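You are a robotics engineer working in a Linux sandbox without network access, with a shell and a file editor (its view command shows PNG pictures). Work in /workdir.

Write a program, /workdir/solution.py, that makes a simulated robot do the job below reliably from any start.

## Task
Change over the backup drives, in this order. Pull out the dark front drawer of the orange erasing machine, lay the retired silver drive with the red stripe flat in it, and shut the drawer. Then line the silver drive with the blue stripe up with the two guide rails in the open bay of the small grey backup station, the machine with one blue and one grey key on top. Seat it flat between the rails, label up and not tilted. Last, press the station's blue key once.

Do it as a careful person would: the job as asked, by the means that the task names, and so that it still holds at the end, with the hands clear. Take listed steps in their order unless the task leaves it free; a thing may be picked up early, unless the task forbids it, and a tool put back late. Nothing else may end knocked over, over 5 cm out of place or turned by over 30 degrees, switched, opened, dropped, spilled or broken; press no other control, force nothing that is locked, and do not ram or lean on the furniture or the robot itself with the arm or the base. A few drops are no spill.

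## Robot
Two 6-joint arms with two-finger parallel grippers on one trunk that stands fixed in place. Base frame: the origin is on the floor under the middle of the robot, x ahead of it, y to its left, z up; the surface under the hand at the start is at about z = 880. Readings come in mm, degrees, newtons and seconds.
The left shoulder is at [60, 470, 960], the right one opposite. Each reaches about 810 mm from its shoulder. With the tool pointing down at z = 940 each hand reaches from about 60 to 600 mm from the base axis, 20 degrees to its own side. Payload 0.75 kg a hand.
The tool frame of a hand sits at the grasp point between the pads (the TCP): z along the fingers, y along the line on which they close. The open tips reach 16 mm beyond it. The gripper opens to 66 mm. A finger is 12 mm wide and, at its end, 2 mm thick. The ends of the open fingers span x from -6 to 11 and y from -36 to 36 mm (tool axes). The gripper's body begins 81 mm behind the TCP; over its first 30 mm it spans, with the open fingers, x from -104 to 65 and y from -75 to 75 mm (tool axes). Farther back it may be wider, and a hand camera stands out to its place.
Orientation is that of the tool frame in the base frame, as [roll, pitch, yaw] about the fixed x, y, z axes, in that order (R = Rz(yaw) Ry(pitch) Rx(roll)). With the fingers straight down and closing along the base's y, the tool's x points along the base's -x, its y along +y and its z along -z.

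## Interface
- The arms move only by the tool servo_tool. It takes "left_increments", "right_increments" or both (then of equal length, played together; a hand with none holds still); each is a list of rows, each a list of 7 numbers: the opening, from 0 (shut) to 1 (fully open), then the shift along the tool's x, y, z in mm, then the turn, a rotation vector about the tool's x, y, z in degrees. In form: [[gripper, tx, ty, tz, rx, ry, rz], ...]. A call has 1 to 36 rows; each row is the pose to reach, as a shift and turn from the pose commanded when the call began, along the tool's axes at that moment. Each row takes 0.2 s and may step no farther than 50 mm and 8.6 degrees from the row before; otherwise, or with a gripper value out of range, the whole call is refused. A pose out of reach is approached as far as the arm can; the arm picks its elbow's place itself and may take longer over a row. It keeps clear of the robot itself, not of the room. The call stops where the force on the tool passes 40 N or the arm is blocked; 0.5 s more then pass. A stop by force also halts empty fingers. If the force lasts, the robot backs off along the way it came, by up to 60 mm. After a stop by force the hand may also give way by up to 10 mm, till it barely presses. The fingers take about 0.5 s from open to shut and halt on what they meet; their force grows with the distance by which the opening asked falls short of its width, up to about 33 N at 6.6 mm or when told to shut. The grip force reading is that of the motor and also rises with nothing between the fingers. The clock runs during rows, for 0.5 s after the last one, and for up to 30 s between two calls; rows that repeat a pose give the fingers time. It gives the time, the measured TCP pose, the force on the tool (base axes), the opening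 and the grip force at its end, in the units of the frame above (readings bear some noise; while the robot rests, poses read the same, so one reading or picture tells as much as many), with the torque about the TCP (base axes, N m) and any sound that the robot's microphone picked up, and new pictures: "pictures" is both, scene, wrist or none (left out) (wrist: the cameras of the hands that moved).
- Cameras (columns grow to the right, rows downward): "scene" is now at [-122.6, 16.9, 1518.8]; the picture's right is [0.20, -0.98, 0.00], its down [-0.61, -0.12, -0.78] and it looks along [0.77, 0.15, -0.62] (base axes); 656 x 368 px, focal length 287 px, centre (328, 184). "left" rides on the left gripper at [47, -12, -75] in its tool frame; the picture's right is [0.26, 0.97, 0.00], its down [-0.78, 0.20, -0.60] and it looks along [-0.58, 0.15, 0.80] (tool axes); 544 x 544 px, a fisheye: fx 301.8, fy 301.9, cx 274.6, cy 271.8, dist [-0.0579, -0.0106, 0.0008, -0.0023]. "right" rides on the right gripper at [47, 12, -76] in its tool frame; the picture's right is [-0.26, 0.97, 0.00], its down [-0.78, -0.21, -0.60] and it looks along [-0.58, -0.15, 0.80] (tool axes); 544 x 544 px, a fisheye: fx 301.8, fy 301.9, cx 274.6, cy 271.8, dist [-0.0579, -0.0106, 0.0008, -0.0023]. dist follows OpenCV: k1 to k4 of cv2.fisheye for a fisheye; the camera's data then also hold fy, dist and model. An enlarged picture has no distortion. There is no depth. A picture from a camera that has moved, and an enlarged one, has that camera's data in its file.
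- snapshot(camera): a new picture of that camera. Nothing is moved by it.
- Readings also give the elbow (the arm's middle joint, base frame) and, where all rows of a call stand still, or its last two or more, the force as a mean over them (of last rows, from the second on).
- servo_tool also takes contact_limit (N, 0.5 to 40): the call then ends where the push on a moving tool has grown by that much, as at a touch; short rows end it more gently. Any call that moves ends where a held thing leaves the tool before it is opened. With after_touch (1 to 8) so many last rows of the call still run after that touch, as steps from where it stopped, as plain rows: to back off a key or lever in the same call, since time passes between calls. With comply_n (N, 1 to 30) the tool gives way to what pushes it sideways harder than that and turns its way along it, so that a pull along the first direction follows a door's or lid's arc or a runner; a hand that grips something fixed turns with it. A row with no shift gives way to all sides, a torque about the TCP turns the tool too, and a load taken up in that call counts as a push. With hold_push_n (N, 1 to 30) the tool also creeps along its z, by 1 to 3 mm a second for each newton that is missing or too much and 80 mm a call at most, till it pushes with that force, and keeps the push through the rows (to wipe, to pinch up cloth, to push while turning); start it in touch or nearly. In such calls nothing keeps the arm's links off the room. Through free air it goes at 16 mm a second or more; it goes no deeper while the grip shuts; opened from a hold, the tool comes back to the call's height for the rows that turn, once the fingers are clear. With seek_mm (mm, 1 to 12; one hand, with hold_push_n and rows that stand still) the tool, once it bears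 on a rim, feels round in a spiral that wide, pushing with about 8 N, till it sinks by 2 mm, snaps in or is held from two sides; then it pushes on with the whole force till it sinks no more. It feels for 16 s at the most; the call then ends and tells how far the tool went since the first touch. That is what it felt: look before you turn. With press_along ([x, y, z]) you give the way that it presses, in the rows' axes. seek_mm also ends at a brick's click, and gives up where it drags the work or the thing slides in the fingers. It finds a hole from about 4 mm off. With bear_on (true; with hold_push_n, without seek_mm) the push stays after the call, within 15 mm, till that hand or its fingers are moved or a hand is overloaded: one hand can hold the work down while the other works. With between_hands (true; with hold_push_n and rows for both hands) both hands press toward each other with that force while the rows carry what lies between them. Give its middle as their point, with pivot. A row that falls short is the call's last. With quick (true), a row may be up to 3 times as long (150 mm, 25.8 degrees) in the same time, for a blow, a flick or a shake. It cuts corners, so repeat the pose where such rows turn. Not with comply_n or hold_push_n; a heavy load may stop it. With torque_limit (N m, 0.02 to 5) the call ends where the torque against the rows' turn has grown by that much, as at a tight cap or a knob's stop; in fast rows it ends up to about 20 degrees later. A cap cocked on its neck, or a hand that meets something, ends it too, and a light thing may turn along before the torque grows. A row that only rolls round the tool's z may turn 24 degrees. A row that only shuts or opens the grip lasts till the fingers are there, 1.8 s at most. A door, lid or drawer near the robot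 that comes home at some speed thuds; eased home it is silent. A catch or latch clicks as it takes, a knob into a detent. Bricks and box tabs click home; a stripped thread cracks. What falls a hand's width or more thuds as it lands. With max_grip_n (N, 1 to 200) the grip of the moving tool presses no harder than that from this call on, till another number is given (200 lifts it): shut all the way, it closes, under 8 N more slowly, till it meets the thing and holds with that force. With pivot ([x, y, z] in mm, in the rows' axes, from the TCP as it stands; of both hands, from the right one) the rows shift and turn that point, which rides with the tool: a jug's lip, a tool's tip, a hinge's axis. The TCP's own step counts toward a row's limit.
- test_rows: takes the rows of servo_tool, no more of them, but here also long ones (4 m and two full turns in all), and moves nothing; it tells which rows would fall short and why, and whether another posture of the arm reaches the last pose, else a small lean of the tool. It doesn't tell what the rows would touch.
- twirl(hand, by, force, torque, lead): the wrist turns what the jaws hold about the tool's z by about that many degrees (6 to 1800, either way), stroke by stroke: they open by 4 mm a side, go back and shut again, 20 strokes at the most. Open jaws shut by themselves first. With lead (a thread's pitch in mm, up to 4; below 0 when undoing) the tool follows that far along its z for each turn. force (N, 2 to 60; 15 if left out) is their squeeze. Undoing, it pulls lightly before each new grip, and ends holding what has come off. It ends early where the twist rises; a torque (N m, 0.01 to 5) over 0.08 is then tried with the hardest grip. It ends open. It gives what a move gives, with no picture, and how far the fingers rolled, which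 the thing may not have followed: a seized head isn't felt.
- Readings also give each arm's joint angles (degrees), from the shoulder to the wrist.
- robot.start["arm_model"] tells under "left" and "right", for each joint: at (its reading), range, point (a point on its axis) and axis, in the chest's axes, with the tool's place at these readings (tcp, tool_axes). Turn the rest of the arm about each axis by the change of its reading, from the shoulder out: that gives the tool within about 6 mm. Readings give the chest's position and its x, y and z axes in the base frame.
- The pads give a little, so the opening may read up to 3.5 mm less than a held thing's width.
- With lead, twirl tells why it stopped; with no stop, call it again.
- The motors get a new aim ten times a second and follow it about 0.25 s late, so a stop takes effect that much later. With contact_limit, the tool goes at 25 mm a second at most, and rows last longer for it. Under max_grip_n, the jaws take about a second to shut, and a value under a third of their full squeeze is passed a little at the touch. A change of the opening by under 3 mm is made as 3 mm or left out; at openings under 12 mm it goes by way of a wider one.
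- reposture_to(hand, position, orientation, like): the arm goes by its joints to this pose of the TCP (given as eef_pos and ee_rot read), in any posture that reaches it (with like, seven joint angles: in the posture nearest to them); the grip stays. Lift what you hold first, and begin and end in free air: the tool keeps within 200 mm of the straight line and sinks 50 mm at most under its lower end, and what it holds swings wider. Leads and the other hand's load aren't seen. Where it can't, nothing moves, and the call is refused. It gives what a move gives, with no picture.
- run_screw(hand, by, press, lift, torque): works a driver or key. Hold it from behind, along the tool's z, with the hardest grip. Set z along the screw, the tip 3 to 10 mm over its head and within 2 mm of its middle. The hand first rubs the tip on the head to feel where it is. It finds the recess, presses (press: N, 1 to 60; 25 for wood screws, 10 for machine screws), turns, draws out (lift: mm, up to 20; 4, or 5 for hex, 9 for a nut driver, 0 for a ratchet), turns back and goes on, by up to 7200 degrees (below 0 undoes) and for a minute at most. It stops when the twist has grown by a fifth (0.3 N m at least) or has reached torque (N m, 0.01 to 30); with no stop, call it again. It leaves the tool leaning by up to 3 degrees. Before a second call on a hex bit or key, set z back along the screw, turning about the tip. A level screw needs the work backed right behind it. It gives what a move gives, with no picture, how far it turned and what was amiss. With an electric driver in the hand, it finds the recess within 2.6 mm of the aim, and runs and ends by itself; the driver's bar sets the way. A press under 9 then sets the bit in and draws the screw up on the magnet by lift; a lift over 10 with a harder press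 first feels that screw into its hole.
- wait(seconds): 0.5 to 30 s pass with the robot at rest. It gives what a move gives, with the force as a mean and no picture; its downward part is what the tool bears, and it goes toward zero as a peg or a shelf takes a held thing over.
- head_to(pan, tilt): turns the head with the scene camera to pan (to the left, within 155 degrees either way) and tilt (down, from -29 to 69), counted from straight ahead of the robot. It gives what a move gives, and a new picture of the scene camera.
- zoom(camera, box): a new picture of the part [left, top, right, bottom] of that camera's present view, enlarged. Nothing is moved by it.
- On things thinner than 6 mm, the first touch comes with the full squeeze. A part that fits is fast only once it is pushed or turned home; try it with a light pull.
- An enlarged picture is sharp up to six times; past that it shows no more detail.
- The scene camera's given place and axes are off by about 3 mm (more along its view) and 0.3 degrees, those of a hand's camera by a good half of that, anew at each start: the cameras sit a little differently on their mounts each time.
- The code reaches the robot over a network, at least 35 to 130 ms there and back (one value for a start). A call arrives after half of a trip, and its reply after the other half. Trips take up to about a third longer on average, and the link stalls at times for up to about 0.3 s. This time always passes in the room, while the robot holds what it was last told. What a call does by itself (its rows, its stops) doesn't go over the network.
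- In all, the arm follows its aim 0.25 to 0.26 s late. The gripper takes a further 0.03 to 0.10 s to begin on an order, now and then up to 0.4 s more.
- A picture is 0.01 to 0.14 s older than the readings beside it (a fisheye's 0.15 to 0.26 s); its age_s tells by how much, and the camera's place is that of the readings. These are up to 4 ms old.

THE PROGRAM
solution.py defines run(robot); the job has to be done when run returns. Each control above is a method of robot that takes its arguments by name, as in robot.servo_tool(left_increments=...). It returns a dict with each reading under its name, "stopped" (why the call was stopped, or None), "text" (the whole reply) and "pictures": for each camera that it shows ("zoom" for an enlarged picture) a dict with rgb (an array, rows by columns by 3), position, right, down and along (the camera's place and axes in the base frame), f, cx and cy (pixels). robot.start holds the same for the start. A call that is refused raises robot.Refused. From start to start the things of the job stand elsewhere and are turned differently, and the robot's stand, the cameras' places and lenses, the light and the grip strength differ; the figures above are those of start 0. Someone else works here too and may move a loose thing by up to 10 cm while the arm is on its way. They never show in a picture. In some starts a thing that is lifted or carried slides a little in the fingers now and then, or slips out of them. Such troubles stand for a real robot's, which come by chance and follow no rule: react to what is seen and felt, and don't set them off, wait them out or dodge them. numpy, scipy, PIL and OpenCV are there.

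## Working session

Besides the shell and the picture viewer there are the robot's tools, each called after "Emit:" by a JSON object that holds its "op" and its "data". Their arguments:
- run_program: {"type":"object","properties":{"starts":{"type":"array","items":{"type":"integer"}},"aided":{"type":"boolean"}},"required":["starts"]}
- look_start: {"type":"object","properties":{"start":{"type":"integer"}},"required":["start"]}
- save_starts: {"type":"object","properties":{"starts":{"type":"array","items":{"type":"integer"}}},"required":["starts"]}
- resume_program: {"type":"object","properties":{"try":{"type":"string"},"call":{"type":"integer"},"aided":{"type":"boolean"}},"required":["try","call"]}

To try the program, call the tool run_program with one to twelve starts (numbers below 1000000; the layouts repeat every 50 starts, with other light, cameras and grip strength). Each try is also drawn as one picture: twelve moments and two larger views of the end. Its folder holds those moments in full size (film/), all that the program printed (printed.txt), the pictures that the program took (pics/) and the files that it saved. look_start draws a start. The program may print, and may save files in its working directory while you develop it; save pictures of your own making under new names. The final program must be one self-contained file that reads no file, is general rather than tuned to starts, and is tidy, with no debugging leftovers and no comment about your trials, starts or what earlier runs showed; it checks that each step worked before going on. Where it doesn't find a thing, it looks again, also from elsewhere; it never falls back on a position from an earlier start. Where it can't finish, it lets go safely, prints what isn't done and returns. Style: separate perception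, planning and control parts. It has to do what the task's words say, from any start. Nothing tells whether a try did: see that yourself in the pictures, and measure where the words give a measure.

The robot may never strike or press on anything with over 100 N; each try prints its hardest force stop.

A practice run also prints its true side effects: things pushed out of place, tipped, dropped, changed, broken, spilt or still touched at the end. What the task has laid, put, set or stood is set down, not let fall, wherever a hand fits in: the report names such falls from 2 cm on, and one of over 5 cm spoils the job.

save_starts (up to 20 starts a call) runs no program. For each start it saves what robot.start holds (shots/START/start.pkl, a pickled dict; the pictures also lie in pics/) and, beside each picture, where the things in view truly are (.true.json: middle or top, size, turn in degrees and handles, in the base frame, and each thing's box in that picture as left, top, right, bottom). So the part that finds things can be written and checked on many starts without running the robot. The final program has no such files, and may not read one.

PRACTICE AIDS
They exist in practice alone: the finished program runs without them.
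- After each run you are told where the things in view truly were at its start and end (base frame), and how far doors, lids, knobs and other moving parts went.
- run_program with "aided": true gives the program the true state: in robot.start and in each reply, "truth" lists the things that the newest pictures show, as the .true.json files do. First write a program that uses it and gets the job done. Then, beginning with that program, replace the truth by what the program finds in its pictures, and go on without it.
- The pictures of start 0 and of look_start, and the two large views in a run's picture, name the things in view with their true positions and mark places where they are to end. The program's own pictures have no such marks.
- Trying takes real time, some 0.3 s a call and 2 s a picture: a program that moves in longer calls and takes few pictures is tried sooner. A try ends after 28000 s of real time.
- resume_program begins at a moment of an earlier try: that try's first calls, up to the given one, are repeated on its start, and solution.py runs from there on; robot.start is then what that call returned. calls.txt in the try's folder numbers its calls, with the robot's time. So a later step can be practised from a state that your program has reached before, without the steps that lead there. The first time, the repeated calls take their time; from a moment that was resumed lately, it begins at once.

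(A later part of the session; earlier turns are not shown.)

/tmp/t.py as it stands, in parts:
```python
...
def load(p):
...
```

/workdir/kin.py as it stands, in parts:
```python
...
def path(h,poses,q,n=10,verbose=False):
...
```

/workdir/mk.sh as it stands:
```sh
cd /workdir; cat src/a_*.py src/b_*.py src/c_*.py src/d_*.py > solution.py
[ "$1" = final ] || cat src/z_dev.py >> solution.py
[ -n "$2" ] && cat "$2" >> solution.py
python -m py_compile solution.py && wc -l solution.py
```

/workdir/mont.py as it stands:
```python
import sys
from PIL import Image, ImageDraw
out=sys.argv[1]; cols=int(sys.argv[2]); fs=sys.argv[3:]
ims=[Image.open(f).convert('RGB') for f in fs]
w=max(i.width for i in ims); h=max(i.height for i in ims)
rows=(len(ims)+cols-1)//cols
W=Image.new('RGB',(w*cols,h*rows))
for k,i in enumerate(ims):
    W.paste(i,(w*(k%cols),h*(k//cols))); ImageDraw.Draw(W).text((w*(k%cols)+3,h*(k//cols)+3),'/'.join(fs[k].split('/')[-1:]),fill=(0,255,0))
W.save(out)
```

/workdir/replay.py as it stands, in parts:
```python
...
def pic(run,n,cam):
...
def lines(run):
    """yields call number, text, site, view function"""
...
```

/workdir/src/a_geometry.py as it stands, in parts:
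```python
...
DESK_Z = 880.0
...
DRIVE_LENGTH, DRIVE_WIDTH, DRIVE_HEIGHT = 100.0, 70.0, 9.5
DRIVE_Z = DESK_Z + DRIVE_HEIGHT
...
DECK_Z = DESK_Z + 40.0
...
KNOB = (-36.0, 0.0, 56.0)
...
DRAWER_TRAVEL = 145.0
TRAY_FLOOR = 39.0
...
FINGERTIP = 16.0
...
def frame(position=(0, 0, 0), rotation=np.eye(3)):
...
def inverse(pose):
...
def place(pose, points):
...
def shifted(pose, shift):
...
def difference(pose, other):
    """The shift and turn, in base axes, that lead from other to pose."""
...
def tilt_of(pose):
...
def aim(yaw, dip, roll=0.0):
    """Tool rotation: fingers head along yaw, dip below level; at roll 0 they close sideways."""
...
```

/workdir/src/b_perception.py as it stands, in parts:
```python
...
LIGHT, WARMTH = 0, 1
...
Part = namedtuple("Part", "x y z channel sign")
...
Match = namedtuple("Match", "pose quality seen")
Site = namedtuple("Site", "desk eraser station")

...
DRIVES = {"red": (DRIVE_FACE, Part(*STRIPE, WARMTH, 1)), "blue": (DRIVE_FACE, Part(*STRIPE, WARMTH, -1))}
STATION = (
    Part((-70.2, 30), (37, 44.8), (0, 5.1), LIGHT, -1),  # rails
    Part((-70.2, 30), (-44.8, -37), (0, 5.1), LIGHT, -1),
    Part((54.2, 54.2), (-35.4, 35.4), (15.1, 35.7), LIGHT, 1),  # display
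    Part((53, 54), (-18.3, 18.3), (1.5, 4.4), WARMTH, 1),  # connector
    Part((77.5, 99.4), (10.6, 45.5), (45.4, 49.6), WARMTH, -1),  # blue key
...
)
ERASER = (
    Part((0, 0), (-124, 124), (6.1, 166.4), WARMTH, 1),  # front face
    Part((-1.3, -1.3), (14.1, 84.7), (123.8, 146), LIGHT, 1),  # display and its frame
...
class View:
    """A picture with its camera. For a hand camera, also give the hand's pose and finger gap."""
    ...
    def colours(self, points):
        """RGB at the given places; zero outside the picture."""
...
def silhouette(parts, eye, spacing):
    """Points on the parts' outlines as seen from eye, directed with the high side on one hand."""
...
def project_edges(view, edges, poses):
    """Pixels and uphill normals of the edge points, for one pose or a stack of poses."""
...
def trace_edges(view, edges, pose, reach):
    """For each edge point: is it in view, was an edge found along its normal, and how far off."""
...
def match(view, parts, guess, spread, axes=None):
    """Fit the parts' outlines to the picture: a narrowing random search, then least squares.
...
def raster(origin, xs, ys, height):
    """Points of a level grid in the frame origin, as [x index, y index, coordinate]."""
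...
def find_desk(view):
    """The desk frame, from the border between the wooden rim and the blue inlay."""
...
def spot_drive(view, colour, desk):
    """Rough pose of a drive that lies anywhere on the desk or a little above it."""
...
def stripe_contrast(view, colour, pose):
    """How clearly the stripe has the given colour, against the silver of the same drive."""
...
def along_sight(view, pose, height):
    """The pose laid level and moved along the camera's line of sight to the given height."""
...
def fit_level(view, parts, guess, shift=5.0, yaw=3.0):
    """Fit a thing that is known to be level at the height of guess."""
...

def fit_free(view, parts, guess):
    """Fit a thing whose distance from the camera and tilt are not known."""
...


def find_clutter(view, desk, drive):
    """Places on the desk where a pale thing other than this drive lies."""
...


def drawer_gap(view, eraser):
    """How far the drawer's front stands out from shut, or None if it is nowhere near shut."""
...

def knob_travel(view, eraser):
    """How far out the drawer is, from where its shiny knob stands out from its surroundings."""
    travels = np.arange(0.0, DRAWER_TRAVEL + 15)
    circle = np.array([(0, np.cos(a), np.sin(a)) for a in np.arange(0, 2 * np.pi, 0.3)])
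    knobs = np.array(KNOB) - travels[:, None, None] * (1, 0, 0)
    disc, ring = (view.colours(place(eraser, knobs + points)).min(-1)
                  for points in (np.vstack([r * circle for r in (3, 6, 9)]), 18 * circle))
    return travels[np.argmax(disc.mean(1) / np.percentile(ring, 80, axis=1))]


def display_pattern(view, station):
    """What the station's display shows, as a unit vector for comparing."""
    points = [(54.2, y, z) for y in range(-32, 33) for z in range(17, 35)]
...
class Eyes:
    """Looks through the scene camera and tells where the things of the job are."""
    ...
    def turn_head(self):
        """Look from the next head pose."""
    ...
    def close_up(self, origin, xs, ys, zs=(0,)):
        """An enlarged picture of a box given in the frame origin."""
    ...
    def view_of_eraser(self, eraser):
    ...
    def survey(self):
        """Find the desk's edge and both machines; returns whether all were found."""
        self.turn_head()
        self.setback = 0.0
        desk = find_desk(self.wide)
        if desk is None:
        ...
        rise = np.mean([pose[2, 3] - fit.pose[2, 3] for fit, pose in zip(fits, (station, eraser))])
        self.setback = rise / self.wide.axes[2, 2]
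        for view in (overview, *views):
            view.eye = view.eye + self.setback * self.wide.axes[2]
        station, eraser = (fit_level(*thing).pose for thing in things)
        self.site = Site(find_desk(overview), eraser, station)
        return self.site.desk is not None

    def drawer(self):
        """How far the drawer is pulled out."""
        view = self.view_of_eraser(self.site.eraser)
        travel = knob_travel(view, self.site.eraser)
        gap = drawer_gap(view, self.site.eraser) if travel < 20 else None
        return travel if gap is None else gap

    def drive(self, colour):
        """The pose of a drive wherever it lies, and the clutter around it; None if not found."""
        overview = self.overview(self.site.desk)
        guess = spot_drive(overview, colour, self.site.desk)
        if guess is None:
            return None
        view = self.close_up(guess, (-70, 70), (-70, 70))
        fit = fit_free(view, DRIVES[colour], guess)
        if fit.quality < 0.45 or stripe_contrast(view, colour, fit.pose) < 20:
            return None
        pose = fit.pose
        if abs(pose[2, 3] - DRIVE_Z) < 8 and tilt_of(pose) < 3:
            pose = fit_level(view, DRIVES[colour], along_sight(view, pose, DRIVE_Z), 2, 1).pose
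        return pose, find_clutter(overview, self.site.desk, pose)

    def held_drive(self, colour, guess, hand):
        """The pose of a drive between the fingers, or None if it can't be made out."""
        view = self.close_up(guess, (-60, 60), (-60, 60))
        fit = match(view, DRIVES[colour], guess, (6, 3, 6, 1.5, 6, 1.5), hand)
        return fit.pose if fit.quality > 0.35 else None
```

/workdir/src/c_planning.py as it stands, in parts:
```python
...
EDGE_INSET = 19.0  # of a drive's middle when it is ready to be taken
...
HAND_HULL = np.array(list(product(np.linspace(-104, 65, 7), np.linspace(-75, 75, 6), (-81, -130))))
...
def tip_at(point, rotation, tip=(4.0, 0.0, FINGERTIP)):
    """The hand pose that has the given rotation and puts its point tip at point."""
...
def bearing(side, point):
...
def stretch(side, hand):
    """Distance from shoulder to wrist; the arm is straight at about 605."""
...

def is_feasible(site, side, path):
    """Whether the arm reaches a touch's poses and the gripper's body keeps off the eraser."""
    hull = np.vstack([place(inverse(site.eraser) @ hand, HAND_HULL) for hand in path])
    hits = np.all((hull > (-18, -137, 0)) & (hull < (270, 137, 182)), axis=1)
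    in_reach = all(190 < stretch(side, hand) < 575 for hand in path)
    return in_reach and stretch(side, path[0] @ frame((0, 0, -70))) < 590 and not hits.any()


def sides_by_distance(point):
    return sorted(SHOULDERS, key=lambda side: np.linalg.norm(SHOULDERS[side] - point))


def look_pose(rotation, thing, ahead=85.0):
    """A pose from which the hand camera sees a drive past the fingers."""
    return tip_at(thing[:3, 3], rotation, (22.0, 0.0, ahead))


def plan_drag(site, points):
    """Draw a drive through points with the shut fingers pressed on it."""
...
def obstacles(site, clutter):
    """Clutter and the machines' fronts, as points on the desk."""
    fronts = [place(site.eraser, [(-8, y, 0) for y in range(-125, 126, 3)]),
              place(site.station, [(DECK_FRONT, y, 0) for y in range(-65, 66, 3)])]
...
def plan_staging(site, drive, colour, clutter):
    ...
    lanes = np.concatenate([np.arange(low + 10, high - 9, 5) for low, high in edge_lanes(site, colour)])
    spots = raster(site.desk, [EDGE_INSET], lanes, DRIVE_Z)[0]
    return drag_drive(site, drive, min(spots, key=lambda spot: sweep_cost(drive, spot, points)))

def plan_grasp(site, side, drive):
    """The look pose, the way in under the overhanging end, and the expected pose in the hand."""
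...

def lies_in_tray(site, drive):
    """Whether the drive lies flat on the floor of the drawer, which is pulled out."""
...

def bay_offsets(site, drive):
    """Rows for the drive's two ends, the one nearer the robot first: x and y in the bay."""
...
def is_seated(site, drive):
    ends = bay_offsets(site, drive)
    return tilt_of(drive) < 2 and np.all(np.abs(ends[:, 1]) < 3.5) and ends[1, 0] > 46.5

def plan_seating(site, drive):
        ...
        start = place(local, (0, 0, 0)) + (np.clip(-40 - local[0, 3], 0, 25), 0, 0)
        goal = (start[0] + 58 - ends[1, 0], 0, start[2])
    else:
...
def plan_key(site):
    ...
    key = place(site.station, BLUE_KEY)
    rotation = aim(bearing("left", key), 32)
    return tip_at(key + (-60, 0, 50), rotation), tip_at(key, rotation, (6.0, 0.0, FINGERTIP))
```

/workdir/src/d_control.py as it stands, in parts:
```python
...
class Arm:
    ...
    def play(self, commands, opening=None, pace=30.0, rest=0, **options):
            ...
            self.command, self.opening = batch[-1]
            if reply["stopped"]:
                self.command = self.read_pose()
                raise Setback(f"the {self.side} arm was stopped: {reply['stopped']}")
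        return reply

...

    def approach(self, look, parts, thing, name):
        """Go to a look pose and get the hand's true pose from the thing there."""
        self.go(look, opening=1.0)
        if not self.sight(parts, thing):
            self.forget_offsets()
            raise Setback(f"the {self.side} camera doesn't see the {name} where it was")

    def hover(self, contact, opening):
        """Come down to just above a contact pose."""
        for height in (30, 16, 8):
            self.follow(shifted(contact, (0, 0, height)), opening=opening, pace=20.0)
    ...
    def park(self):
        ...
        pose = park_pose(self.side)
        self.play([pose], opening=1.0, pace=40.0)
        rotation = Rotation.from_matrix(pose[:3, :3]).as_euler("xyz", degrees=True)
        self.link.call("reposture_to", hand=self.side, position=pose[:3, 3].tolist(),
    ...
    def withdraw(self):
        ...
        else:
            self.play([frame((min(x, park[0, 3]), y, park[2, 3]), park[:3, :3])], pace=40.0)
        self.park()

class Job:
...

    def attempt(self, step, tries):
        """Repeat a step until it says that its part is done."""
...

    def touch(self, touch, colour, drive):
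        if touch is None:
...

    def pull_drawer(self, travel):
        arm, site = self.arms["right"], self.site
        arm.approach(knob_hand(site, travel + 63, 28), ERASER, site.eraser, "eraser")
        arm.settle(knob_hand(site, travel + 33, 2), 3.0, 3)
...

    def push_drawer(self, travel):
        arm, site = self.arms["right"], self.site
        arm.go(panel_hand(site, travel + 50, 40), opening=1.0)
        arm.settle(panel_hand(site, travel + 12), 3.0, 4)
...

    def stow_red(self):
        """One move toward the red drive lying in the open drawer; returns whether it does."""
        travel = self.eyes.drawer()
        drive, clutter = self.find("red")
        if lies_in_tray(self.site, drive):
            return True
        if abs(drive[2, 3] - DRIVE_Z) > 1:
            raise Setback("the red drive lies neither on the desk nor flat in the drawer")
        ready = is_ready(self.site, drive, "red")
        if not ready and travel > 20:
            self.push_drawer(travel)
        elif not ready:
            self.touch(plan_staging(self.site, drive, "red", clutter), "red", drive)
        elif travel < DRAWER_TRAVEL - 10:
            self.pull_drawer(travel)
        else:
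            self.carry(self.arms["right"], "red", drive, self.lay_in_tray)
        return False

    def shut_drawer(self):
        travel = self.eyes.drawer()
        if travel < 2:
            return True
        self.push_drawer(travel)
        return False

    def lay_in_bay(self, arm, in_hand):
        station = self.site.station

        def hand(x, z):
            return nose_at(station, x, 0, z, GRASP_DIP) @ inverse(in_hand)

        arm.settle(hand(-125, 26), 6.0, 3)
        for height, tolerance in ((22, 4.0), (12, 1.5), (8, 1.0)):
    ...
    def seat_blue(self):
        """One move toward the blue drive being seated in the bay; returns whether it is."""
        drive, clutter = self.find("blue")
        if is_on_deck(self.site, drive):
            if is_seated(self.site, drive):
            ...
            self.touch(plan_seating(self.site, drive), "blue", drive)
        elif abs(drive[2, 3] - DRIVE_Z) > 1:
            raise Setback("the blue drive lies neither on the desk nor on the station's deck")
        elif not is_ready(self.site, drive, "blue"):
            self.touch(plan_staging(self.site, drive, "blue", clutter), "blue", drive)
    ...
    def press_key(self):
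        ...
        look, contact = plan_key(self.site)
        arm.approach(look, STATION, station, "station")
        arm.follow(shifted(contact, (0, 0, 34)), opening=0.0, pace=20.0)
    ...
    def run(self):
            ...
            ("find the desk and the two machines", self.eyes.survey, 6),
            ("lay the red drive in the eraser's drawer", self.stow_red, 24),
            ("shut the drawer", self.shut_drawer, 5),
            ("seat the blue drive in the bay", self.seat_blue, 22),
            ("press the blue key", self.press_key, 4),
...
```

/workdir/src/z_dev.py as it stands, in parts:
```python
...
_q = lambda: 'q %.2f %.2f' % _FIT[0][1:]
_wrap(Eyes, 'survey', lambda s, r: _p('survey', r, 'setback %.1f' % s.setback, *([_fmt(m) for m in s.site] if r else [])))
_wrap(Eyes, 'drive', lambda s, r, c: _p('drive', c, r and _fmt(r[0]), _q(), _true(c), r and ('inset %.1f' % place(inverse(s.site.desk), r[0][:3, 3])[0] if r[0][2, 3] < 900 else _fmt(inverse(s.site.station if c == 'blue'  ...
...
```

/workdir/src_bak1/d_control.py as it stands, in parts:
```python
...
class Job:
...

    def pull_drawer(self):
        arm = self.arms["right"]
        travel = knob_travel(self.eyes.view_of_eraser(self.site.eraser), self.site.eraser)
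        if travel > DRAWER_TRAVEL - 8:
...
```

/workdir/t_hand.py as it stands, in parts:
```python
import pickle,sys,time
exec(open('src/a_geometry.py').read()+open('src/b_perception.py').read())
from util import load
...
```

```bash
cd /workdir && cat > ed.py <<'EOF'
P, C, B, G, Z = 'src/c_planning.py', 'src/d_control.py', 'src/b_perception.py', 'src/a_geometry.py', 'src/z_dev.py'
def sub(path, old, new):
    s = open(path).read()
    assert s.count(old) == 1, (path, old, s.count(old))
    open(path, 'w').write(s.replace(old, new))
def block(path, start, end, new):
    s = open(path).read()
    assert s.count(start) == 1, (start, s.count(start))
    a = s.index(start); b = s.index(end, a + 1)
    open(path, 'w').write(s[:a] + new + s[b:])
EOF
python - <<'EOF'
from ed import *
sub(B, 'Site = namedtuple("Site", "desk eraser station")', 'Site = namedtuple("Site", "desk eraser station travel", defaults=[0.0])  # travel: of the drawer')
sub(B, 'ERASER = (\n', 'LOADED_STATION = STATION + tuple(part._replace(z=(DRIVE_HEIGHT,) * 2) for part in DRIVES["blue"])\nERASER = (\n')
block(B, 'def knob_travel(', 'def display_pattern', '''def knob_travel(view, eraser):
    """How far out the drawer is, from where its shiny knob stands out from its surroundings."""
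    travels = np.arange(0.0, DRAWER_TRAVEL + 5)
    angles = np.radians(np.arange(35, 326, 10))  # leaves out the stem
    arc = np.c_[0 * angles, np.sin(angles), np.cos(angles)]
    knobs = np.array(KNOB) + (4 - travels[:, None, None]) * (1, 0, 0)
    disc, ring = (view.colours(place(eraser, knobs + np.vstack([r * arc for r in radii]))).min(-1)
                  for radii in ((3, 6, 9), (19, 22, 25)))
    return travels[np.argmax(disc.mean(1) / np.percentile(ring, 96, axis=1))]


''')
block(B, 'def fit_free(', 'def find_clutter', '''def fit_free(view, parts, guess, shift=4.0, tilt=5.0):
    """Fit a thing whose distance from the camera and tilt are not known."""
    sight = guess[:3, 3] - view.eye
    yaw, dip = np.degrees([np.arctan2(sight[1], sight[0]), np.arctan2(-sight[2], np.hypot(*sight[:2]))])
    return match(view, parts, guess, (shift, shift, 25, tilt, tilt, tilt), frame(guess[:3, 3], aim(yaw, dip)))


''')
sub(B, "        self.site = Site(find_desk(overview), eraser, station)\n        return self.site.desk is not None\n",
"""        desk = find_desk(overview)
        if desk is None:
            return False
        self.site = Site(desk, eraser, station, knob_travel(views[1], eraser))
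        return True
""")
sub(B, '''        self.turn_head()
        self.setback = 0.0
''', '''        self.turn_head()
''')
sub(B, '''        self.setback = rise / self.wide.axes[2, 2]
        for view in (overview, *views):
            view.eye = view.eye + self.setback * self.wide.axes[2]
''', '''        correction = rise / self.wide.axes[2, 2]
        self.setback += correction
        for view in (overview, *views):
            view.eye = view.eye + correction * self.wide.axes[2]
''')
block(B, '    def drawer(self):', '    def held_drive', '''    def drawer(self):
        """How far the drawer is pulled out; the site keeps it."""
        view = self.view_of_eraser(self.site.eraser)
        travel = knob_travel(view, self.site.eraser)
        gap = drawer_gap(view, self.site.eraser) if travel < 20 else None
        self.site = self.site._replace(travel=travel if gap is None else gap)
        return self.site.travel

    def drive(self, colour):
        """The pose of a drive wherever it lies, and the clutter around it; None if not found."""
        overview = self.overview(self.site.desk)
        guess = spot_drive(overview, colour, self.site.desk)
        if guess is None:
            return None
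        view = self.close_up(guess, (-70, 70), (-70, 70))
        fit = fit_free(view, DRIVES[colour], guess)
        for _ in range(3):
            if fit.quality < 0.7:
                fit = max(fit, fit_free(view, DRIVES[colour], fit.pose, 7, 14), key=lambda f: f.quality)
        if fit.quality < 0.45 or stripe_contrast(view, colour, fit.pose) < 20:
            return None
        pose = fit.pose
        for height in (DRIVE_Z, DECK_Z + DRIVE_HEIGHT):
            if abs(pose[2, 3] - height) < 9 and tilt_of(pose) < 2.2:
                pose = fit_level(view, DRIVES[colour], along_sight(view, pose, height), 2, 1).pose
        return pose, find_clutter(overview, self.site.desk, pose)

''')

block(P, 'def is_feasible(', 'def sides_by_distance', '''def is_feasible(site, side, path):
    """Whether the arm reaches a touch's poses, with the gripper's body off eraser and drawer."""
    hull = np.vstack([place(inverse(site.eraser) @ hand, HAND_HULL) for hand in path])
    boxes = ((-18, -137, 0), (270, 137, 182)), ((-25 - site.travel, -72, 0), (0, 72, 88))
    hits = any(np.all((hull > low) & (hull < high), axis=1).any() for low, high in boxes)
    in_reach = all(190 < stretch(side, hand) < 575 for hand in path)
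    return in_reach and stretch(side, path[0] @ frame((0, 0, -70))) < 590 and not hits


def unwound(side, start, end):
    """The way to end; a wide turn goes by an untwisted wrist, so that it can't run into a stop."""
    middle = (start[:3, 3] + end[:3, 3]) / 2
    wide = np.linalg.norm(difference(end, start)[3:]) > 130
    return [frame(middle, aim(bearing(side, middle), 90)), end] if wide else [end]


''')
sub(P, "[(-8, y, 0) for y in range(-125, 126, 3)]", "[(-40 if abs(y) < 63 else -8, y, 0) for y in range(-125, 126, 3)]")
sub(P, "spots = raster(site.desk, [EDGE_INSET], lanes, DRIVE_Z)[0]", "spots = raster(site.desk, [EDGE_INSET - 2], lanes, DRIVE_Z)[0]")
sub(P, "def plan_grasp(", '''def lies_on_desk(drive):
    return abs(drive[2, 3] - DRIVE_Z) < 1 and tilt_of(drive) < 1


def plan_levelling(site, drive):
    """Draw a leaning drive down its slope, off whatever its upper side rests on."""
    slope = np.r_[drive[:2, 2], 0] if tilt_of(drive) > 3 else -site.desk[:3, 0]
    start = drive[:3, 3]
    goal = start + 45 * slope / np.linalg.norm(slope)
    if is_over_tray(site, drive):
        goal = np.clip(place(inverse(site.eraser), goal), (-110, -25, 0), (-35, 25, 200))
        goal = place(site.eraser, goal)
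    return plan_drag(site, [start, goal])


def plan_grasp(''')
block(P, 'def lies_in_tray(', 'def bay_offsets', '''def is_over_tray(site, drive):
    x, y, z = place(inverse(site.eraser), drive[:3, 3])
    return -10 - site.travel < x < 20 and abs(y) < 56 and z > TRAY_FLOOR


def lies_in_tray(site, drive):
    flat = tilt_of(drive) < 1 and abs(drive[2, 3] - DESK_Z - TRAY_FLOOR - DRIVE_HEIGHT) < 3
    return flat and is_over_tray(site, drive)


''')
sub(P, "return tilt_of(drive) < 2 and np.all(np.abs(ends[:, 1]) < 3.5) and ends[1, 0] > 46.5",
       "flat = tilt_of(drive) < 1 and abs(drive[2, 3] - DECK_Z - DRIVE_HEIGHT) < 1\n    return flat and np.all(np.abs(ends[:, 1]) < 3.5) and ends[1, 0] > 49.5")
sub(P, "goal = (start[0] + 58 - ends[1, 0], 0, start[2])", "goal = (start[0] + 62 - ends[1, 0], 0, start[2])")
sub(P, '''    rotation = aim(bearing("left", key), 32)
    return tip_at(key + (-60, 0, 50), rotation), tip_at(key, rotation, (6.0, 0.0, FINGERTIP))''',
'''    heading = bearing("left", key)
    return tip_at(key + (-75, 15, 55), aim(heading, 46)), tip_at(key, aim(heading, 32), (6.0, 0.0, FINGERTIP))''')

sub(C, '''            if reply["stopped"]:
                self.command = self.read_pose()
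                raise Setback(f"the {self.side} arm was stopped: {reply['stopped']}")
''', '''            if reply["stopped"] or "out of reach" in reply["text"]:
                self.command = self.read_pose()
                raise Setback(f"the {self.side} arm fell short: {reply['stopped'] or 'out of reach'}")
''')
block(C, '    def approach(', '    def hover(', '''    def approach(self, look, parts, thing, name):
        """Go to a look pose and get the hand's true pose from the thing there."""
        for pose in (look, shifted(look, (-15, 0, 15))):
            self.go(*unwound(self.side, self.command, pose), opening=1.0)
            if self.sight(parts, thing):
                return
            self.forget_offsets()
        raise Setback(f"the {self.side} camera doesn't see the {name} where it was")

''')
sub(C, "        self.play([pose], opening=1.0, pace=40.0)\n", "        self.play(unwound(self.side, self.command, pose), opening=1.0, pace=40.0)\n")
sub(C, '''            self.play([frame((min(x, park[0, 3]), y, park[2, 3]), park[:3, :3])], pace=40.0)
''', '''            self.play([frame((min(x, park[0, 3]), y, park[2, 3]), self.command[:3, :3])], pace=40.0)
''')
block(C, '    def attempt(', '    def touch(', '''    def attempt(self, step, moves):
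        """Repeat a step until it says that its part is done."""
        setbacks = 0
        for _ in range(moves):
            try:
                if self.clear_hands() and step():
                    return True
            except Setback as setback:
                print(f"Setback: {setback}")
                setbacks += 1
                if setbacks == 7:
                    break
        return False

    def find(self, colour):
        """A drive's pose and the clutter, if need be from the other head poses; else None."""
        found = self.eyes.drive(colour)
        for _ in Eyes.HEAD_POSES:
            if found is None and self.eyes.survey():
                found = self.eyes.drive(colour)
        return found

''')
sub(C, "    def pull_drawer(self, travel):\n        arm, site = self.arms[\"right\"], self.site\n", "    def pull_drawer(self):\n        arm, site, travel = self.arms[\"right\"], self.site, self.site.travel\n")
sub(C, "    def push_drawer(self, travel):\n        arm, site = self.arms[\"right\"], self.site\n", "    def push_drawer(self):\n        arm, site, travel = self.arms[\"right\"], self.site, self.site.travel\n")
block(C, '    def stow_red(', '    def lay_in_bay(', '''    def stow_red(self):
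        """One move toward the red drive lying in the open drawer; returns whether it does."""
        travel = self.eyes.drawer()
        is_shut, is_open = travel < 20, travel > DRAWER_TRAVEL - 8
        found = self.find("red")
        if found is None:
            (self.pull_drawer if is_shut else self.push_drawer)()
            raise Setback("the red drive is not in sight, so the drawer was moved in case it hides it")
        drive, clutter = found
        if lies_in_tray(self.site, drive):
            return True
        if is_over_tray(self.site, drive) and not is_open:
            self.pull_drawer()
        elif not lies_on_desk(drive):
            self.touch(plan_levelling(self.site, drive), "red", drive)
        elif not is_ready(self.site, drive, "red"):
            if is_shut:
                self.touch(plan_staging(self.site, drive, "red", clutter), "red", drive)
            else:
                self.push_drawer()
        elif not is_open:
            self.pull_drawer()
        else:
            self.carry(self.arms["right"], "red", drive, self.lay_in_tray)
        return False

    def shut_drawer(self):
        if self.eyes.drawer() < 2:
            return True
        self.push_drawer()
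        return False

''')
sub(C, '''        drive, clutter = self.find("blue")
        if is_on_deck''', '''        found = self.find("blue")
        if found is None:
            raise Setback("the blue drive is not in sight")
        drive, clutter = found
        if is_on_deck''')
sub(C, '''        elif abs(drive[2, 3] - DRIVE_Z) > 1:
            raise Setback("the blue drive lies neither on the desk nor on the station's deck")
''', '''        elif not lies_on_desk(drive):
            self.touch(plan_levelling(self.site, drive), "blue", drive)
''')
sub(C, 'arm.approach(look, STATION, station, "station")', 'arm.approach(look, LOADED_STATION, station, "station")')
sub(C, "self.stow_red, 24)", "self.stow_red, 30)")
sub(C, "self.seat_blue, 22)", "self.seat_blue, 30)")
sub(Z, "[_fmt(m) for m in s.site]", "[_fmt(m) for m in s.site[:3]]")
EOF
sh mk.sh && python t_plan.py | cut -c1-100 | grep -c NONE; grep -h "^\[.*drive .* inset" runs/017*/dev.txt | awk '{v=$NF} v<40 {printf "%s ", v}'; python - <<'EOF'
from replay import *
# does the loaded-station model fit the saved hand pictures better?
for run,n in (('runs/017_start54',202),('runs/017_start64',201),('runs/015_start7',None),('runs/015_start3',None)):
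    L=pickle.load(open(run+'/log.pkl','rb'))
    site=[s for _,_,s,_ in lines(run)][-1]
    n=n or max(int(os.path.basename(f)[1:4]) for f in glob.glob(run+'/c*_left.json'))
    st=[e[3] for e in L if e[0]==n and e[1]=='state'][0]; hand=st['read']
    V=View(pic(run,n,'left'),hand,66); guess=hand@inverse(st['pose'])@site.station
    for parts in (STATION,LOADED_STATION):
        f=match(V,parts,guess,(5,5,5,1.5,1.5,1.5),frame(hand[:3,3])); print(run,round(f.quality,2),round(f.seen,2),difference(site.station@inverse(f.pose)@hand,hand))
EOF
```

```text
1322 solution.py
0
24.5 24.5 19.4 22.5 22.5 23.6 22.9 22.9 22.0 22.0 21.8 24.8 24.8 24.7 23.1 23.1 20.3 25.4 24.8 24.8 20.3 25.5 25.7 23.8 23.8 22.8 23.2 23.2 21.1 25.0 25.0 19.0 26.6 26.2 25.2 25.3 25.6 24.4 24.4 23.9 25.9 22.0 runs/017_start54 0.52 0.4 [-1.  -5.8 -1.8  3.7 -1.1 -4.8]
runs/017_start54 0.67 0.44 [-1.1 -9.4 -2.4  4.4 -1.4 -3.3]
runs/017_start64 0.64 0.47 [-11.   -9.6   4.5   0.5  -2.   -1.9]
runs/017_start64 0.58 0.37 [-10.2  -7.7   4.6   0.1  -1.8  -2.9]
runs/015_start7 0.67 0.5 [-0.7 -5.2 -8.3  6.3 -0.5 -4.2]
runs/015_start7 0.52 0.34 [-1.  -3.9 -7.6  6.  -0.1 -4.7]
runs/015_start3 0.6 0.38 [ 0.4 10.7 -8.4  4.4  2.6 -2.6]
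runs/015_start3 0.7 0.38 [ 0.4 11.  -8.3  4.3  2.7 -2.8]
```

```bash
cd /workdir && sed -i 's/\[EDGE_INSET - 2\]/[EDGE_INSET - 3]/' src/c_planning.py && cat > t_key.py <<'EOF'
from replay import *
DR=tuple(part._replace(z=(DRIVE_HEIGHT,)*2) for part in DRIVES['blue'])
M={'all':STATION,'keys+disp':STATION[2:3]+STATION[4:],'k+d+drive':STATION[2:3]+STATION[4:]+DR}
ims=[]
for run in sorted(glob.glob('runs/01[5-9]_start*')):
    if 'press_key' not in open(run+'/dev.txt').read(): continue
    L=pickle.load(open(run+'/log.pkl','rb'))
    site=[s for _,_,s,_ in lines(run)][-1]
    n=max(int(os.path.basename(f)[1:4]) for f in glob.glob(run+'/c*_left.json'))
    st=[e[3] for e in L if e[0]==n and e[1]=='state'][0]; hand=st['read']
    V=View(pic(run,n,'left'),hand,66); guess=hand@inverse(st['pose'])@site.station
    out=[]
    for k,parts in M.items():
        f=match(V,parts,guess,(5,5,5,1.5,1.5,1.5),frame(hand[:3,3])); out.append(f'{f.quality:.2f} {f.seen:.2f} {difference(site.station@inverse(f.pose)@hand,hand)[:3]}')
    print(run[5:],*out,sep=' | ')
    if run[-2:] in('t7','54'):
        e=silhouette(LOADED_STATION,place(inverse(f.pose),V.eye),2.5); vis,found,off=trace_edges(V,e,f.pose,2); px,_=project_edges(V,e,f.pose)
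        im=cv2.resize(V.rgb[:300,80:480,::-1].astype(np.uint8),None,fx=2,fy=2)
        for p,v,o in zip(px,vis,found&(np.abs(off)<1)):
            if v: cv2.circle(im,(int((p[0]-80)*2+1),int(p[1]*2+1)),2,(0,255,0) if o else (0,0,255),-1)
        ims.append(im)
cv2.imwrite('tmp/m1.png',np.hstack(ims))
EOF
python t_key.py
```

```text
015_start1 | 0.63 0.48 [ 1.4 -7.3  3.3] | 0.93 0.93 [ 1.5 -7.4  3.2] | 0.86 0.61 [ 1.2 -6.6  3.6]
015_start13 | 0.67 0.51 [-10.5  -7.6   2.7] | 0.94 0.94 [-10.2  -6.6   2.9] | 0.73 0.52 [-10.1  -5.2   3.1]
015_start18 | 0.65 0.46 [-1.5 -2.3 -4.2] | 0.94 0.86 [-1.5 -2.5 -4.2] | 0.75 0.49 [-1.5 -1.5 -4.1]
015_start2 | 0.62 0.45 [ 1.4 -0.8  4.1] | 0.94 0.91 [ 1.3 -0.8  3.9] | 0.82 0.56 [ 1.3 -0.2  4.3]
015_start3 | 0.60 0.38 [ 0.4 10.7 -8.4] | 0.91 0.77 [ 0.5 10.7 -8.4] | 0.93 0.56 [ 0.5 11.1 -8.4]
015_start7 | 0.67 0.50 [-0.7 -5.2 -8.3] | 0.92 0.90 [-0.8 -5.5 -8.2] | 0.71 0.49 [-1.  -4.1 -8. ]
017_start2 | 0.60 0.43 [-0.   0.2  4.3] | 0.86 0.86 [-0.1  0.2  4.3] | 0.91 0.63 [0.  0.1 4.6]
017_start54 | 0.51 0.37 [-1.2 -5.1 -2.1] | 0.86 0.86 [-1.1 -9.6 -2.4] | 0.91 0.63 [-1.1 -9.4 -2.7]
017_start56 | 0.60 0.38 [  7.2  14.2 -10.1] | 0.86 0.80 [ 7.3 14.5 -9.9] | 0.70 0.44 [ 6.8 15.3 -9.9]
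017_start59 | 0.60 0.42 [ 5.7  3.1 -9.9] | 0.85 0.85 [  5.9   3.5 -10.1] | 0.86 0.59 [ 5.3  4.1 -9.8]
017_start60 | 0.58 0.42 [-3.4  8.9  3.4] | 0.85 0.85 [-3.4  9.   3.1] | 0.88 0.61 [-3.9  8.9  3.7]
017_start61 | 0.63 0.45 [-8.   5.1  3.4] | 0.92 0.92 [-7.8  5.2  3.4] | 0.82 0.56 [-8.5  6.3  3.6]
017_start62 | 0.61 0.44 [-4.7 -1.6 -3.1] | 0.86 0.86 [-4.2 -0.9 -2.9] | 0.76 0.53 [-4.6 -0.  -2.6]
017_start64 | 0.64 0.47 [-11.   -9.6   4.5] | 0.91 0.91 [-10.6  -8.9   4.9] | 0.78 0.55 [-10.3  -7.8   4.6]
017_start67 | 0.64 0.44 [-4.1 10.   4.7] | 0.90 0.90 [-4.  10.   4.7] | 0.69 0.46 [-4.2 11.3  4.7]
017_start69 | 0.59 0.39 [-3.2 12.5 -7.7] | 0.83 0.80 [-3.3 12.6 -7.3] | 0.76 0.49 [-5.  13.4 -6.9]
```

View /workdir/tmp/m1.png

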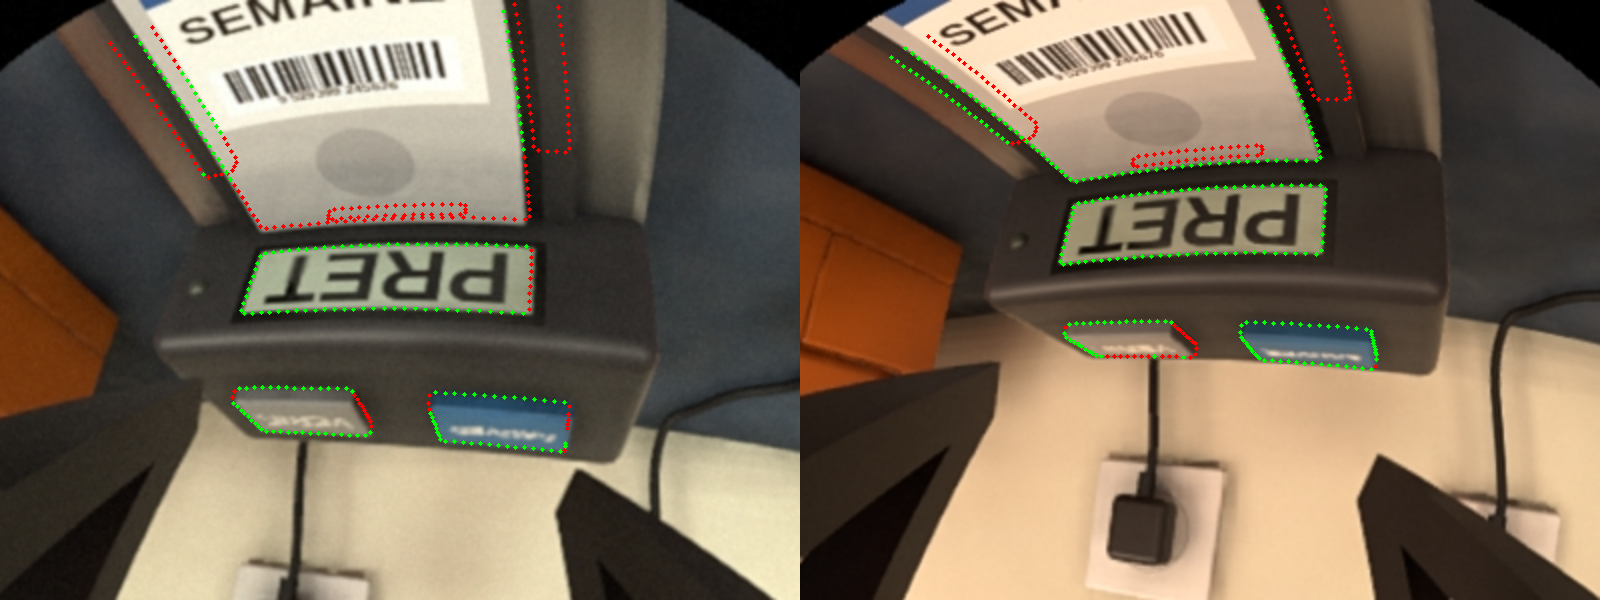

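```bash
cd /workdir && python - <<'EOF'
from ed import *
block(B, 'STATION = (\n    Part((-70.2', 'ERASER = (', '''CONSOLE = (
    Part((54.2, 54.2), (-35.4, 35.4), (15.1, 35.7), LIGHT, 1),  # display
    Part((77.5, 99.4), (10.6, 45.5), (45.4, 49.6), WARMTH, -1),  # blue key
    Part((77.5, 99.4), (-45.5, -10.6), (45.4, 49.6), LIGHT, 1),  # grey key
)
STATION = CONSOLE + (
    Part((-70.2, 30), (37, 44.8), (0, 5.1), LIGHT, -1),  # rails
    Part((-70.2, 30), (-44.8, -37), (0, 5.1), LIGHT, -1),
    Part((53, 54), (-18.3, 18.3), (1.5, 4.4), WARMTH, 1),  # connector
)
''')
sub(C, 'LOADED_STATION, station', 'CONSOLE, station')
EOF
cat > x_drop.py <<'EOF'

VERBOSE = 0
_SETS = {-50: ([(-100, 88, 88, 18), (-55, 30, 80, 33)], [(-90, 0, 26, 15), (-45, 0, 22, 15)]),
         -100: ([(-75, 62, 85, 25), (-34, 0, 76, 40)], [(-65, 0, 24, 15), (-28, 0, 22, 15)]),
         -150: ([(-65, 42, 82, 30)], [(-78, 0, 25, 15), (-55, 0, 23, 15)])}
def _inject(name, k):
    real = getattr(Job, name)
    def lay(self, arm, in_hand):
        todo = _SETS[int(round(self.site.eraser[1, 3] / 50) * 50)][k]
        if not todo: return real(self, arm, in_hand)
        spot = todo.pop(0); origin = self.site.station if k else self.site.eraser
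        first = (-125, 0, 26, 15) if k else (-115, 114, 88, 15)
        arm.settle(nose_at(origin, *first) @ inverse(in_hand), 10.0, 3)
        arm.settle(nose_at(origin, *spot) @ inverse(in_hand), 4.0, 3)
        _p('DROP', spot)
        try: arm.play([arm.command @ frame((0, 0, -45))], opening=0.35, pace=23.0, rest=2)
        except Setback: pass
    setattr(Job, name, lay)
_inject('lay_in_tray', 0); _inject('lay_in_bay', 1)
EOF
sh mk.sh dev x_drop.py
```

```text
1342 solution.py
```

Emit:
{"op": "run_program", "data": {"starts": [117,114,55], "aided": true}}

```text
start 117: the program ran to its end; ended at 440 s after 338 calls; force stops 0; side effects: drive old is still touched; drive old doesn't lie flat; picture: runs/018_start117/film.png
truly, at the start (base frame, mm): degausser tray middle [506.0, -50.0, 928.0], slid to 0.0 (shut 0.0, open 145.0); retired drive middle [294.0, 135.0, 885.0], turned -119.0 degrees; weekly backup drive middle [333.0, 265.0, 885.0], turned -38.0 degrees; backup station bay top [577.0, 250.0, 920.0], turned -90.0 degrees; backup station backup key middle [665.0, 278.0, 968.0], slid to -0.0 (shut 0.0, open 2.0); drive crusher lever middle [506.0, -420.0, 1241.0], turned to -0.0 degrees (shut 0.0, open 52.0); drive crusher ram middle [540.0, -420.0, 972.0], slid to 0.0 (shut 0.0, open 30.0); degausser power switch middle [459.0, 51.0, 938.0], slid to 0.0 (shut 0.0, open 12.0); voice recorder middle [305.0, 460.0, 889.0], turned -76.0 degrees; degausser erase key middle [462.0, -120.0, 1015.0], slid to -0.0 (shut 0.0, open 2.0); backup station middle [595.0, 250.0, 922.0], turned -90.0 degrees; microfiche drawer middle [392.0, 170.0, 740.0], slid to 0.0 (shut 0.0, open 343.0); backup station verify key middle [665.0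, 222.0, 968.0], slid to -0.0 (shut 0.0, open 2.0)
truly, at the end (base frame, mm): degausser tray middle [361.0, -50.0, 928.0], slid to 145.0 (shut 0.0, open 145.0); retired drive middle [165.0, 51.0, 863.0], turned -90.0 degrees; degausser tray inside top [399.0, -50.0, 919.0], turned -90.0 degrees; weekly backup drive middle [333.0, 265.0, 885.0], turned -38.0 degrees; backup station bay top [577.0, 250.0, 920.0], turned -90.0 degrees; backup station backup key middle [665.0, 278.0, 968.0], slid to -0.0 (shut 0.0, open 2.0); voice recorder middle [305.0, 460.0, 889.0], turned -76.0 degrees; drive crusher lever middle [506.0, -420.0, 1241.0], turned to -0.0 degrees (shut 0.0, open 52.0); drive crusher ram middle [540.0, -420.0, 972.0], slid to 0.0 (shut 0.0, open 30.0); dictation cassette middle [275.0, 650.0, 884.0], turned -102.0 degrees; dictation deck stop key middle [490.0, 645.0, 928.0], slid to -0.0 (shut 0.0, open 2.0); degausser erase key middle [462.0, -120.0, 1015.0], slid to -0.0 (shut 0.0, open 2.0); dictation deck play key middle [490.0, 695.0, 928.0], slid to -0.0 (shut 0.0, open 2.0); dictation cassette middle [305.0, 760.0, 884.0], turned -81.0 degrees; index d drawer middle [404.0, 547.0, 742.0], slid to 0.0 (shut 0.0, open 343.0); recorder charger middle [601.0, 450.0, 900.0], turned -90.0 degrees
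truly, parts that move: degausser tray slides from 0 (shut) to 145 (open) mm: 0 at the start, 0 to 145 on the way, 145 at the end; backup station backup key slides from 0 (shut) to 2 (open) mm: -0 at the start, -0 to -0 on the way, -0 at the end; drive crusher lever turns from 0 (shut) to 52 (open) degrees: -0 at the start, -0 to -0 on the way, -0 at the end; drive crusher ram slides from 0 (shut) to 30 (open) mm: 0 at the start, 0 to 0 on the way, 0 at the end; degausser power switch slides from 0 (shut) to 12 (open) mm: 0 at the start, 0 to 0 on the way, 0 at the end; degausser erase key slides from 0 (shut) to 2 (open) mm: -0 at the start, -0 to -0 on the way, -0 at the end; microfiche drawer slides from 0 (shut) to 343 (open) mm: 0 at the start, 0 to 0 on the way, 0 at the end; backup station verify key slides from 0 (shut) to 2 (open) mm: -0 at the start, -0 to -0 on the way, -0 at the end
Setback: the red drive is not in sight, so the drawer was moved in case it hides it
Setback: the red drive is not in sight, so the drawer was moved in case it hides it
Setback: the red drive is not in sight, so the drawer was moved in case it hides it
Setback: the red drive is not in sight, so the drawer was moved in case it hides it
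Setback: the red drive is not in sight, so the drawer was moved in case it hides it
Setback: the red drive is not in sight, so the drawer was moved in case it hides it
Setback: the red drive is not in sight, so the drawer was moved in case it hides it
Not done: lay the red drive in the eraser's drawer; shut the drawer; seat the blue drive in the bay; press the blue key.

start 114: the program ran to its end; ended at 416 s after 312 calls; force stops 0; side effects: drive old was dropped, not set down; retired drive was let fall 8 cm into its place; picture: runs/018_start114/film.png
truly, at the start (base frame, mm): degausser tray middle [506.0, -100.0, 928.0], slid to 0.0 (shut 0.0, open 145.0); retired drive middle [333.0, 50.0, 885.0], turned -158.0 degrees; weekly backup drive middle [286.0, 219.0, 885.0], turned 23.0 degrees; backup station bay top [577.0, 200.0, 920.0], turned -90.0 degrees; backup station backup key middle [665.0, 228.0, 968.0], slid to -0.0 (shut 0.0, open 2.0); drive crusher lever middle [506.0, -470.0, 1241.0], turned to -0.0 degrees (shut 0.0, open 52.0); voice recorder middle [305.0, 410.0, 889.0], turned -76.0 degrees; drive crusher ram middle [540.0, -470.0, 972.0], slid to 0.0 (shut 0.0, open 30.0); backup station middle [595.0, 200.0, 922.0], turned -90.0 degrees; degausser erase key middle [462.0, -170.0, 1015.0], slid to -0.0 (shut 0.0, open 2.0); backup station verify key middle [665.0, 172.0, 968.0], slid to -0.0 (shut 0.0, open 2.0); microfiche drawer middle [392.0, 120.0, 740.0], slid to 0.0 (shut 0.0, open 343.0); degausser middle [595.0, -100.0, 965.0], turned -90.0 degrees
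truly, at the end (base frame, mm): 
truly, parts that move: degausser tray slides from 0 (shut) to 145 (open) mm: 0 at the start, 0 to 145 on the way, 145 at the end; backup station backup key slides from 0 (shut) to 2 (open) mm: -0 at the start, -0 to -0 on the way, -0 at the end; drive crusher lever turns from 0 (shut) to 52 (open) degrees: -0 at the start, -0 to -0 on the way, -0 at the end; drive crusher ram slides from 0 (shut) to 30 (open) mm: 0 at the start, 0 to 0 on the way, 0 at the end; degausser erase key slides from 0 (shut) to 2 (open) mm: -0 at the start, -0 to -0 on the way, -0 at the end; backup station verify key slides from 0 (shut) to 2 (open) mm: -0 at the start, -0 to -0 on the way, -0 at the end; microfiche drawer slides from 0 (shut) to 343 (open) mm: 0 at the start, 0 to 0 on the way, 0 at the end; dictation deck erase key slides from 0 (shut) to 2 (open) mm: -0 at the start, -0 to -0 on the way, -0 at the end
Setback: the red drive is not in sight, so the drawer was moved in case it hides it
Setback: the red drive is not in sight, so the drawer was moved in case it hides it
Setback: the red drive is not in sight, so the drawer was moved in case it hides it
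Setback: the red drive is not in sight, so the drawer was moved in case it hides it
Setback: the red drive is not in sight, so the drawer was moved in case it hides it
Setback: the red drive is not in sight, so the drawer was moved in case it hides it
Setback: the red drive is not in sight, so the drawer was moved in case it hides it
Not done: lay the red drive in the eraser's drawer; shut the drawer; seat the blue drive in the bay; press the blue key.

start 55: the program ran to its end; ended at 152 s after 119 calls; force stops 0; side effects: none; picture: runs/018_start55/film.png
truly, at the start (base frame, mm): degausser tray middle [506.0, -150.0, 928.0], slid to 0.0 (shut 0.0, open 145.0); retired drive middle [284.0, 6.0, 885.0], turned -48.0 degrees; weekly backup drive middle [323.0, 162.0, 885.0], turned -48.0 degrees; backup station bay top [577.0, 150.0, 920.0], turned -90.0 degrees; backup station backup key middle [665.0, 178.0, 968.0], slid to -0.0 (shut 0.0, open 2.0); degausser erase key middle [462.0, -220.0, 1015.0], slid to -0.0 (shut 0.0, open 2.0); voice recorder middle [305.0, 360.0, 889.0], turned -76.0 degrees; degausser middle [595.0, -150.0, 965.0], turned -90.0 degrees; backup station middle [595.0, 150.0, 922.0], turned -90.0 degrees; backup station verify key middle [665.0, 122.0, 968.0], slid to -0.0 (shut 0.0, open 2.0); microfiche drawer middle [392.0, 70.0, 740.0], slid to 0.0 (shut 0.0, open 343.0); dictation deck erase key middle [490.0, 495.0, 928.0], slid to -0.0 (shut 0.0, open 2.0); drive crusher lever middle [506.0, -520.0, 1241.0], turned to -0.0 degrees (shut 0.0, open 52.0); recorder charger middle [601.0, 350.0, 900.0], turned -90.0 degrees; dictation cassette middle [275.0, 550.0, 884.0], turned -102.0 degrees
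truly, at the end (base frame, mm): degausser tray middle [361.0, -150.0, 928.0], slid to 145.0 (shut 0.0, open 145.0); retired drive middle [373.0, -140.0, 924.0], turned -90.0 degrees; degausser tray inside top [399.0, -150.0, 919.0], turned -90.0 degrees; weekly backup drive middle [323.0, 162.0, 885.0], turned -48.0 degrees; backup station bay top [577.0, 150.0, 920.0], turned -90.0 degrees; backup station backup key middle [665.0, 178.0, 968.0], slid to -0.0 (shut 0.0, open 2.0); voice recorder middle [305.0, 360.0, 889.0], turned -76.0 degrees; dictation cassette middle [275.0, 550.0, 884.0], turned -102.0 degrees; drive crusher lever middle [506.0, -520.0, 1241.0], turned to -0.0 degrees (shut 0.0, open 52.0); degausser erase key middle [462.0, -220.0, 1015.0], slid to -0.0 (shut 0.0, open 2.0); dictation deck erase key middle [490.0, 495.0, 928.0], slid to -0.0 (shut 0.0, open 2.0); dictation deck stop key middle [490.0, 545.0, 928.0], slid to -0.0 (shut 0.0, open 2.0); drive crusher ram middle [540.0, -520.0, 972.0], slid to 0.0 (shut 0.0, open 30.0); dictation cassette middle [305.0, 660.0, 884.0], turned -81.0 degrees; dictation deck rewind key middle [490.0, 645.0, 928.0], slid to -0.0 (shut 0.0, open 2.0); dictation deck middle [565.0, 570.0, 909.0], turned -90.0 degrees
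truly, parts that move: degausser tray slides from 0 (shut) to 145 (open) mm: 0 at the start, 0 to 145 on the way, 145 at the end; backup station backup key slides from 0 (shut) to 2 (open) mm: -0 at the start, -0 to -0 on the way, -0 at the end; degausser erase key slides from 0 (shut) to 2 (open) mm: -0 at the start, -0 to -0 on the way, -0 at the end; backup station verify key slides from 0 (shut) to 2 (open) mm: -0 at the start, -0 to -0 on the way, -0 at the end; microfiche drawer slides from 0 (shut) to 343 (open) mm: 0 at the start, 0 to 0 on the way, 0 at the end; dictation deck erase key slides from 0 (shut) to 2 (open) mm: -0 at the start, -0 to -0 on the way, -0 at the end; drive crusher lever turns from 0 (shut) to 52 (open) degrees: -0 at the start, -0 to -0 on the way, -0 at the end; dictation deck stop key slides from 0 (shut) to 2 (open) mm: -0 at the start, -0 to -0 on the way, -0 at the end
Setback: no hand can get at the red drive
Setback: no hand can get at the red drive
Setback: no hand can get at the red drive
Setback: no hand can get at the red drive
Setback: no hand can get at the red drive
Setback: no hand can get at the red drive
Setback: no hand can get at the red drive
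Not done: lay the red drive in the eraser's drawer; shut the drawer; seat the blue drive in the bay; press the blue key.
```

```bash
cd /workdir && for s in 117 114 55; do echo "## $s"; grep -A9 DROP runs/018_start$s/dev.txt | head -12 | cut -c1-170; done; python - <<'EOF'
import glob,re,subprocess
fs=[]
for s in (117,114,55):
    r=f'runs/018_start{s}'; n=int(re.search(r'\[ *(\d+)\] DROP',open(r+'/dev.txt').read())[1])
    z=[f for f in sorted(glob.glob(r+'/c*_zoom.png')) if int(f.split('/')[-1][1:4])>n]
    fs+=z[:2]
subprocess.run(['python','mont.py','tmp/m1.png','2',*fs])
EOF
```

```text
## 117
## 114
[ 75] DROP (-75, 62, 85, 25)
[ 80] knob_travel 145.0 q 0.91 0.91 145.0
[ 81] drive red None q 0.91 0.91 true [346.0, -41.0, 996.0] -180 25 None
[ 85] knob_travel 144.0 q 0.82 0.80 145.0
[ 85] survey True setback -6.4 [196.4   0.  880. ] yaw 0.1 tilt 0.0 [ 460.8 -109.6  880. ] yaw 0.3 tilt 0.0 [568.2 188.7 920. ] yaw 0.1 tilt 0.0
[ 87] drive red None q 0.70 0.70 true [346.0, -41.0, 996.0] -180 25 None
[ 91] knob_travel 144.0 q 0.88 0.85 145.0
[ 91] survey True setback -8.9 [191.7   0.  880. ] yaw 0.1 tilt 0.0 [ 456.6 -105.8  880. ] yaw 0.3 tilt 0.0 [563.8 193.1 920. ] yaw 0.0 tilt 0.0
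[ 92] drive red None q 0.88 0.85 true [346.0, -41.0, 996.0] -180 25 None
[ 96] knob_travel 144.0 q 0.84 0.77 145.0
## 55
[ 81] DROP (-65, 42, 82, 30)
[ 86] knob_travel 145.0 q 0.91 0.91 144.9
[ 88] drive red [ 375.9 -137.1  923.4] yaw -176.3 tilt 2.5 q 0.82 0.82 true [376.0, -139.0, 924.0] -176 0 [-83.6   9.5  43.4] yaw -176.7 tilt 2.5
[ 88] touch ('right', 'drag', array([ 368.6, -139.7,  938. ]), array([-26.4,  -0.1,  -0. ]), 0)
[ 90] sight right True q 0.63 0.63 err [-10.4   1.5  -4.    0.2   0.6   0.1] left [-0.6 -0.8 -1.3 -0.5 -0.9 -0.4]
[ 93] hover miss [ 0.4  0.3  6.2  0.3 -0.2  0.1] lead [0.9 0.3 3.7] F [-1.1, 1.4, 5.7]
[ 99] knob_travel 145.0 q 0.63 0.63 145.0
[101] drive red [ 375.8 -138.3  922.9] yaw 179.1 tilt 4.9 q 0.81 0.81 true [373.0, -140.0, 924.0] -180 0 [-83.7   8.4  42.9] yaw 178.8 tilt 4.9
[101] touch None
[101] SETBACK no hand can get at the red driveTraceback (most recent call last):
  File "<stdin>", line 4, in <module>
TypeError: 'NoneType' object is not subscriptable
```

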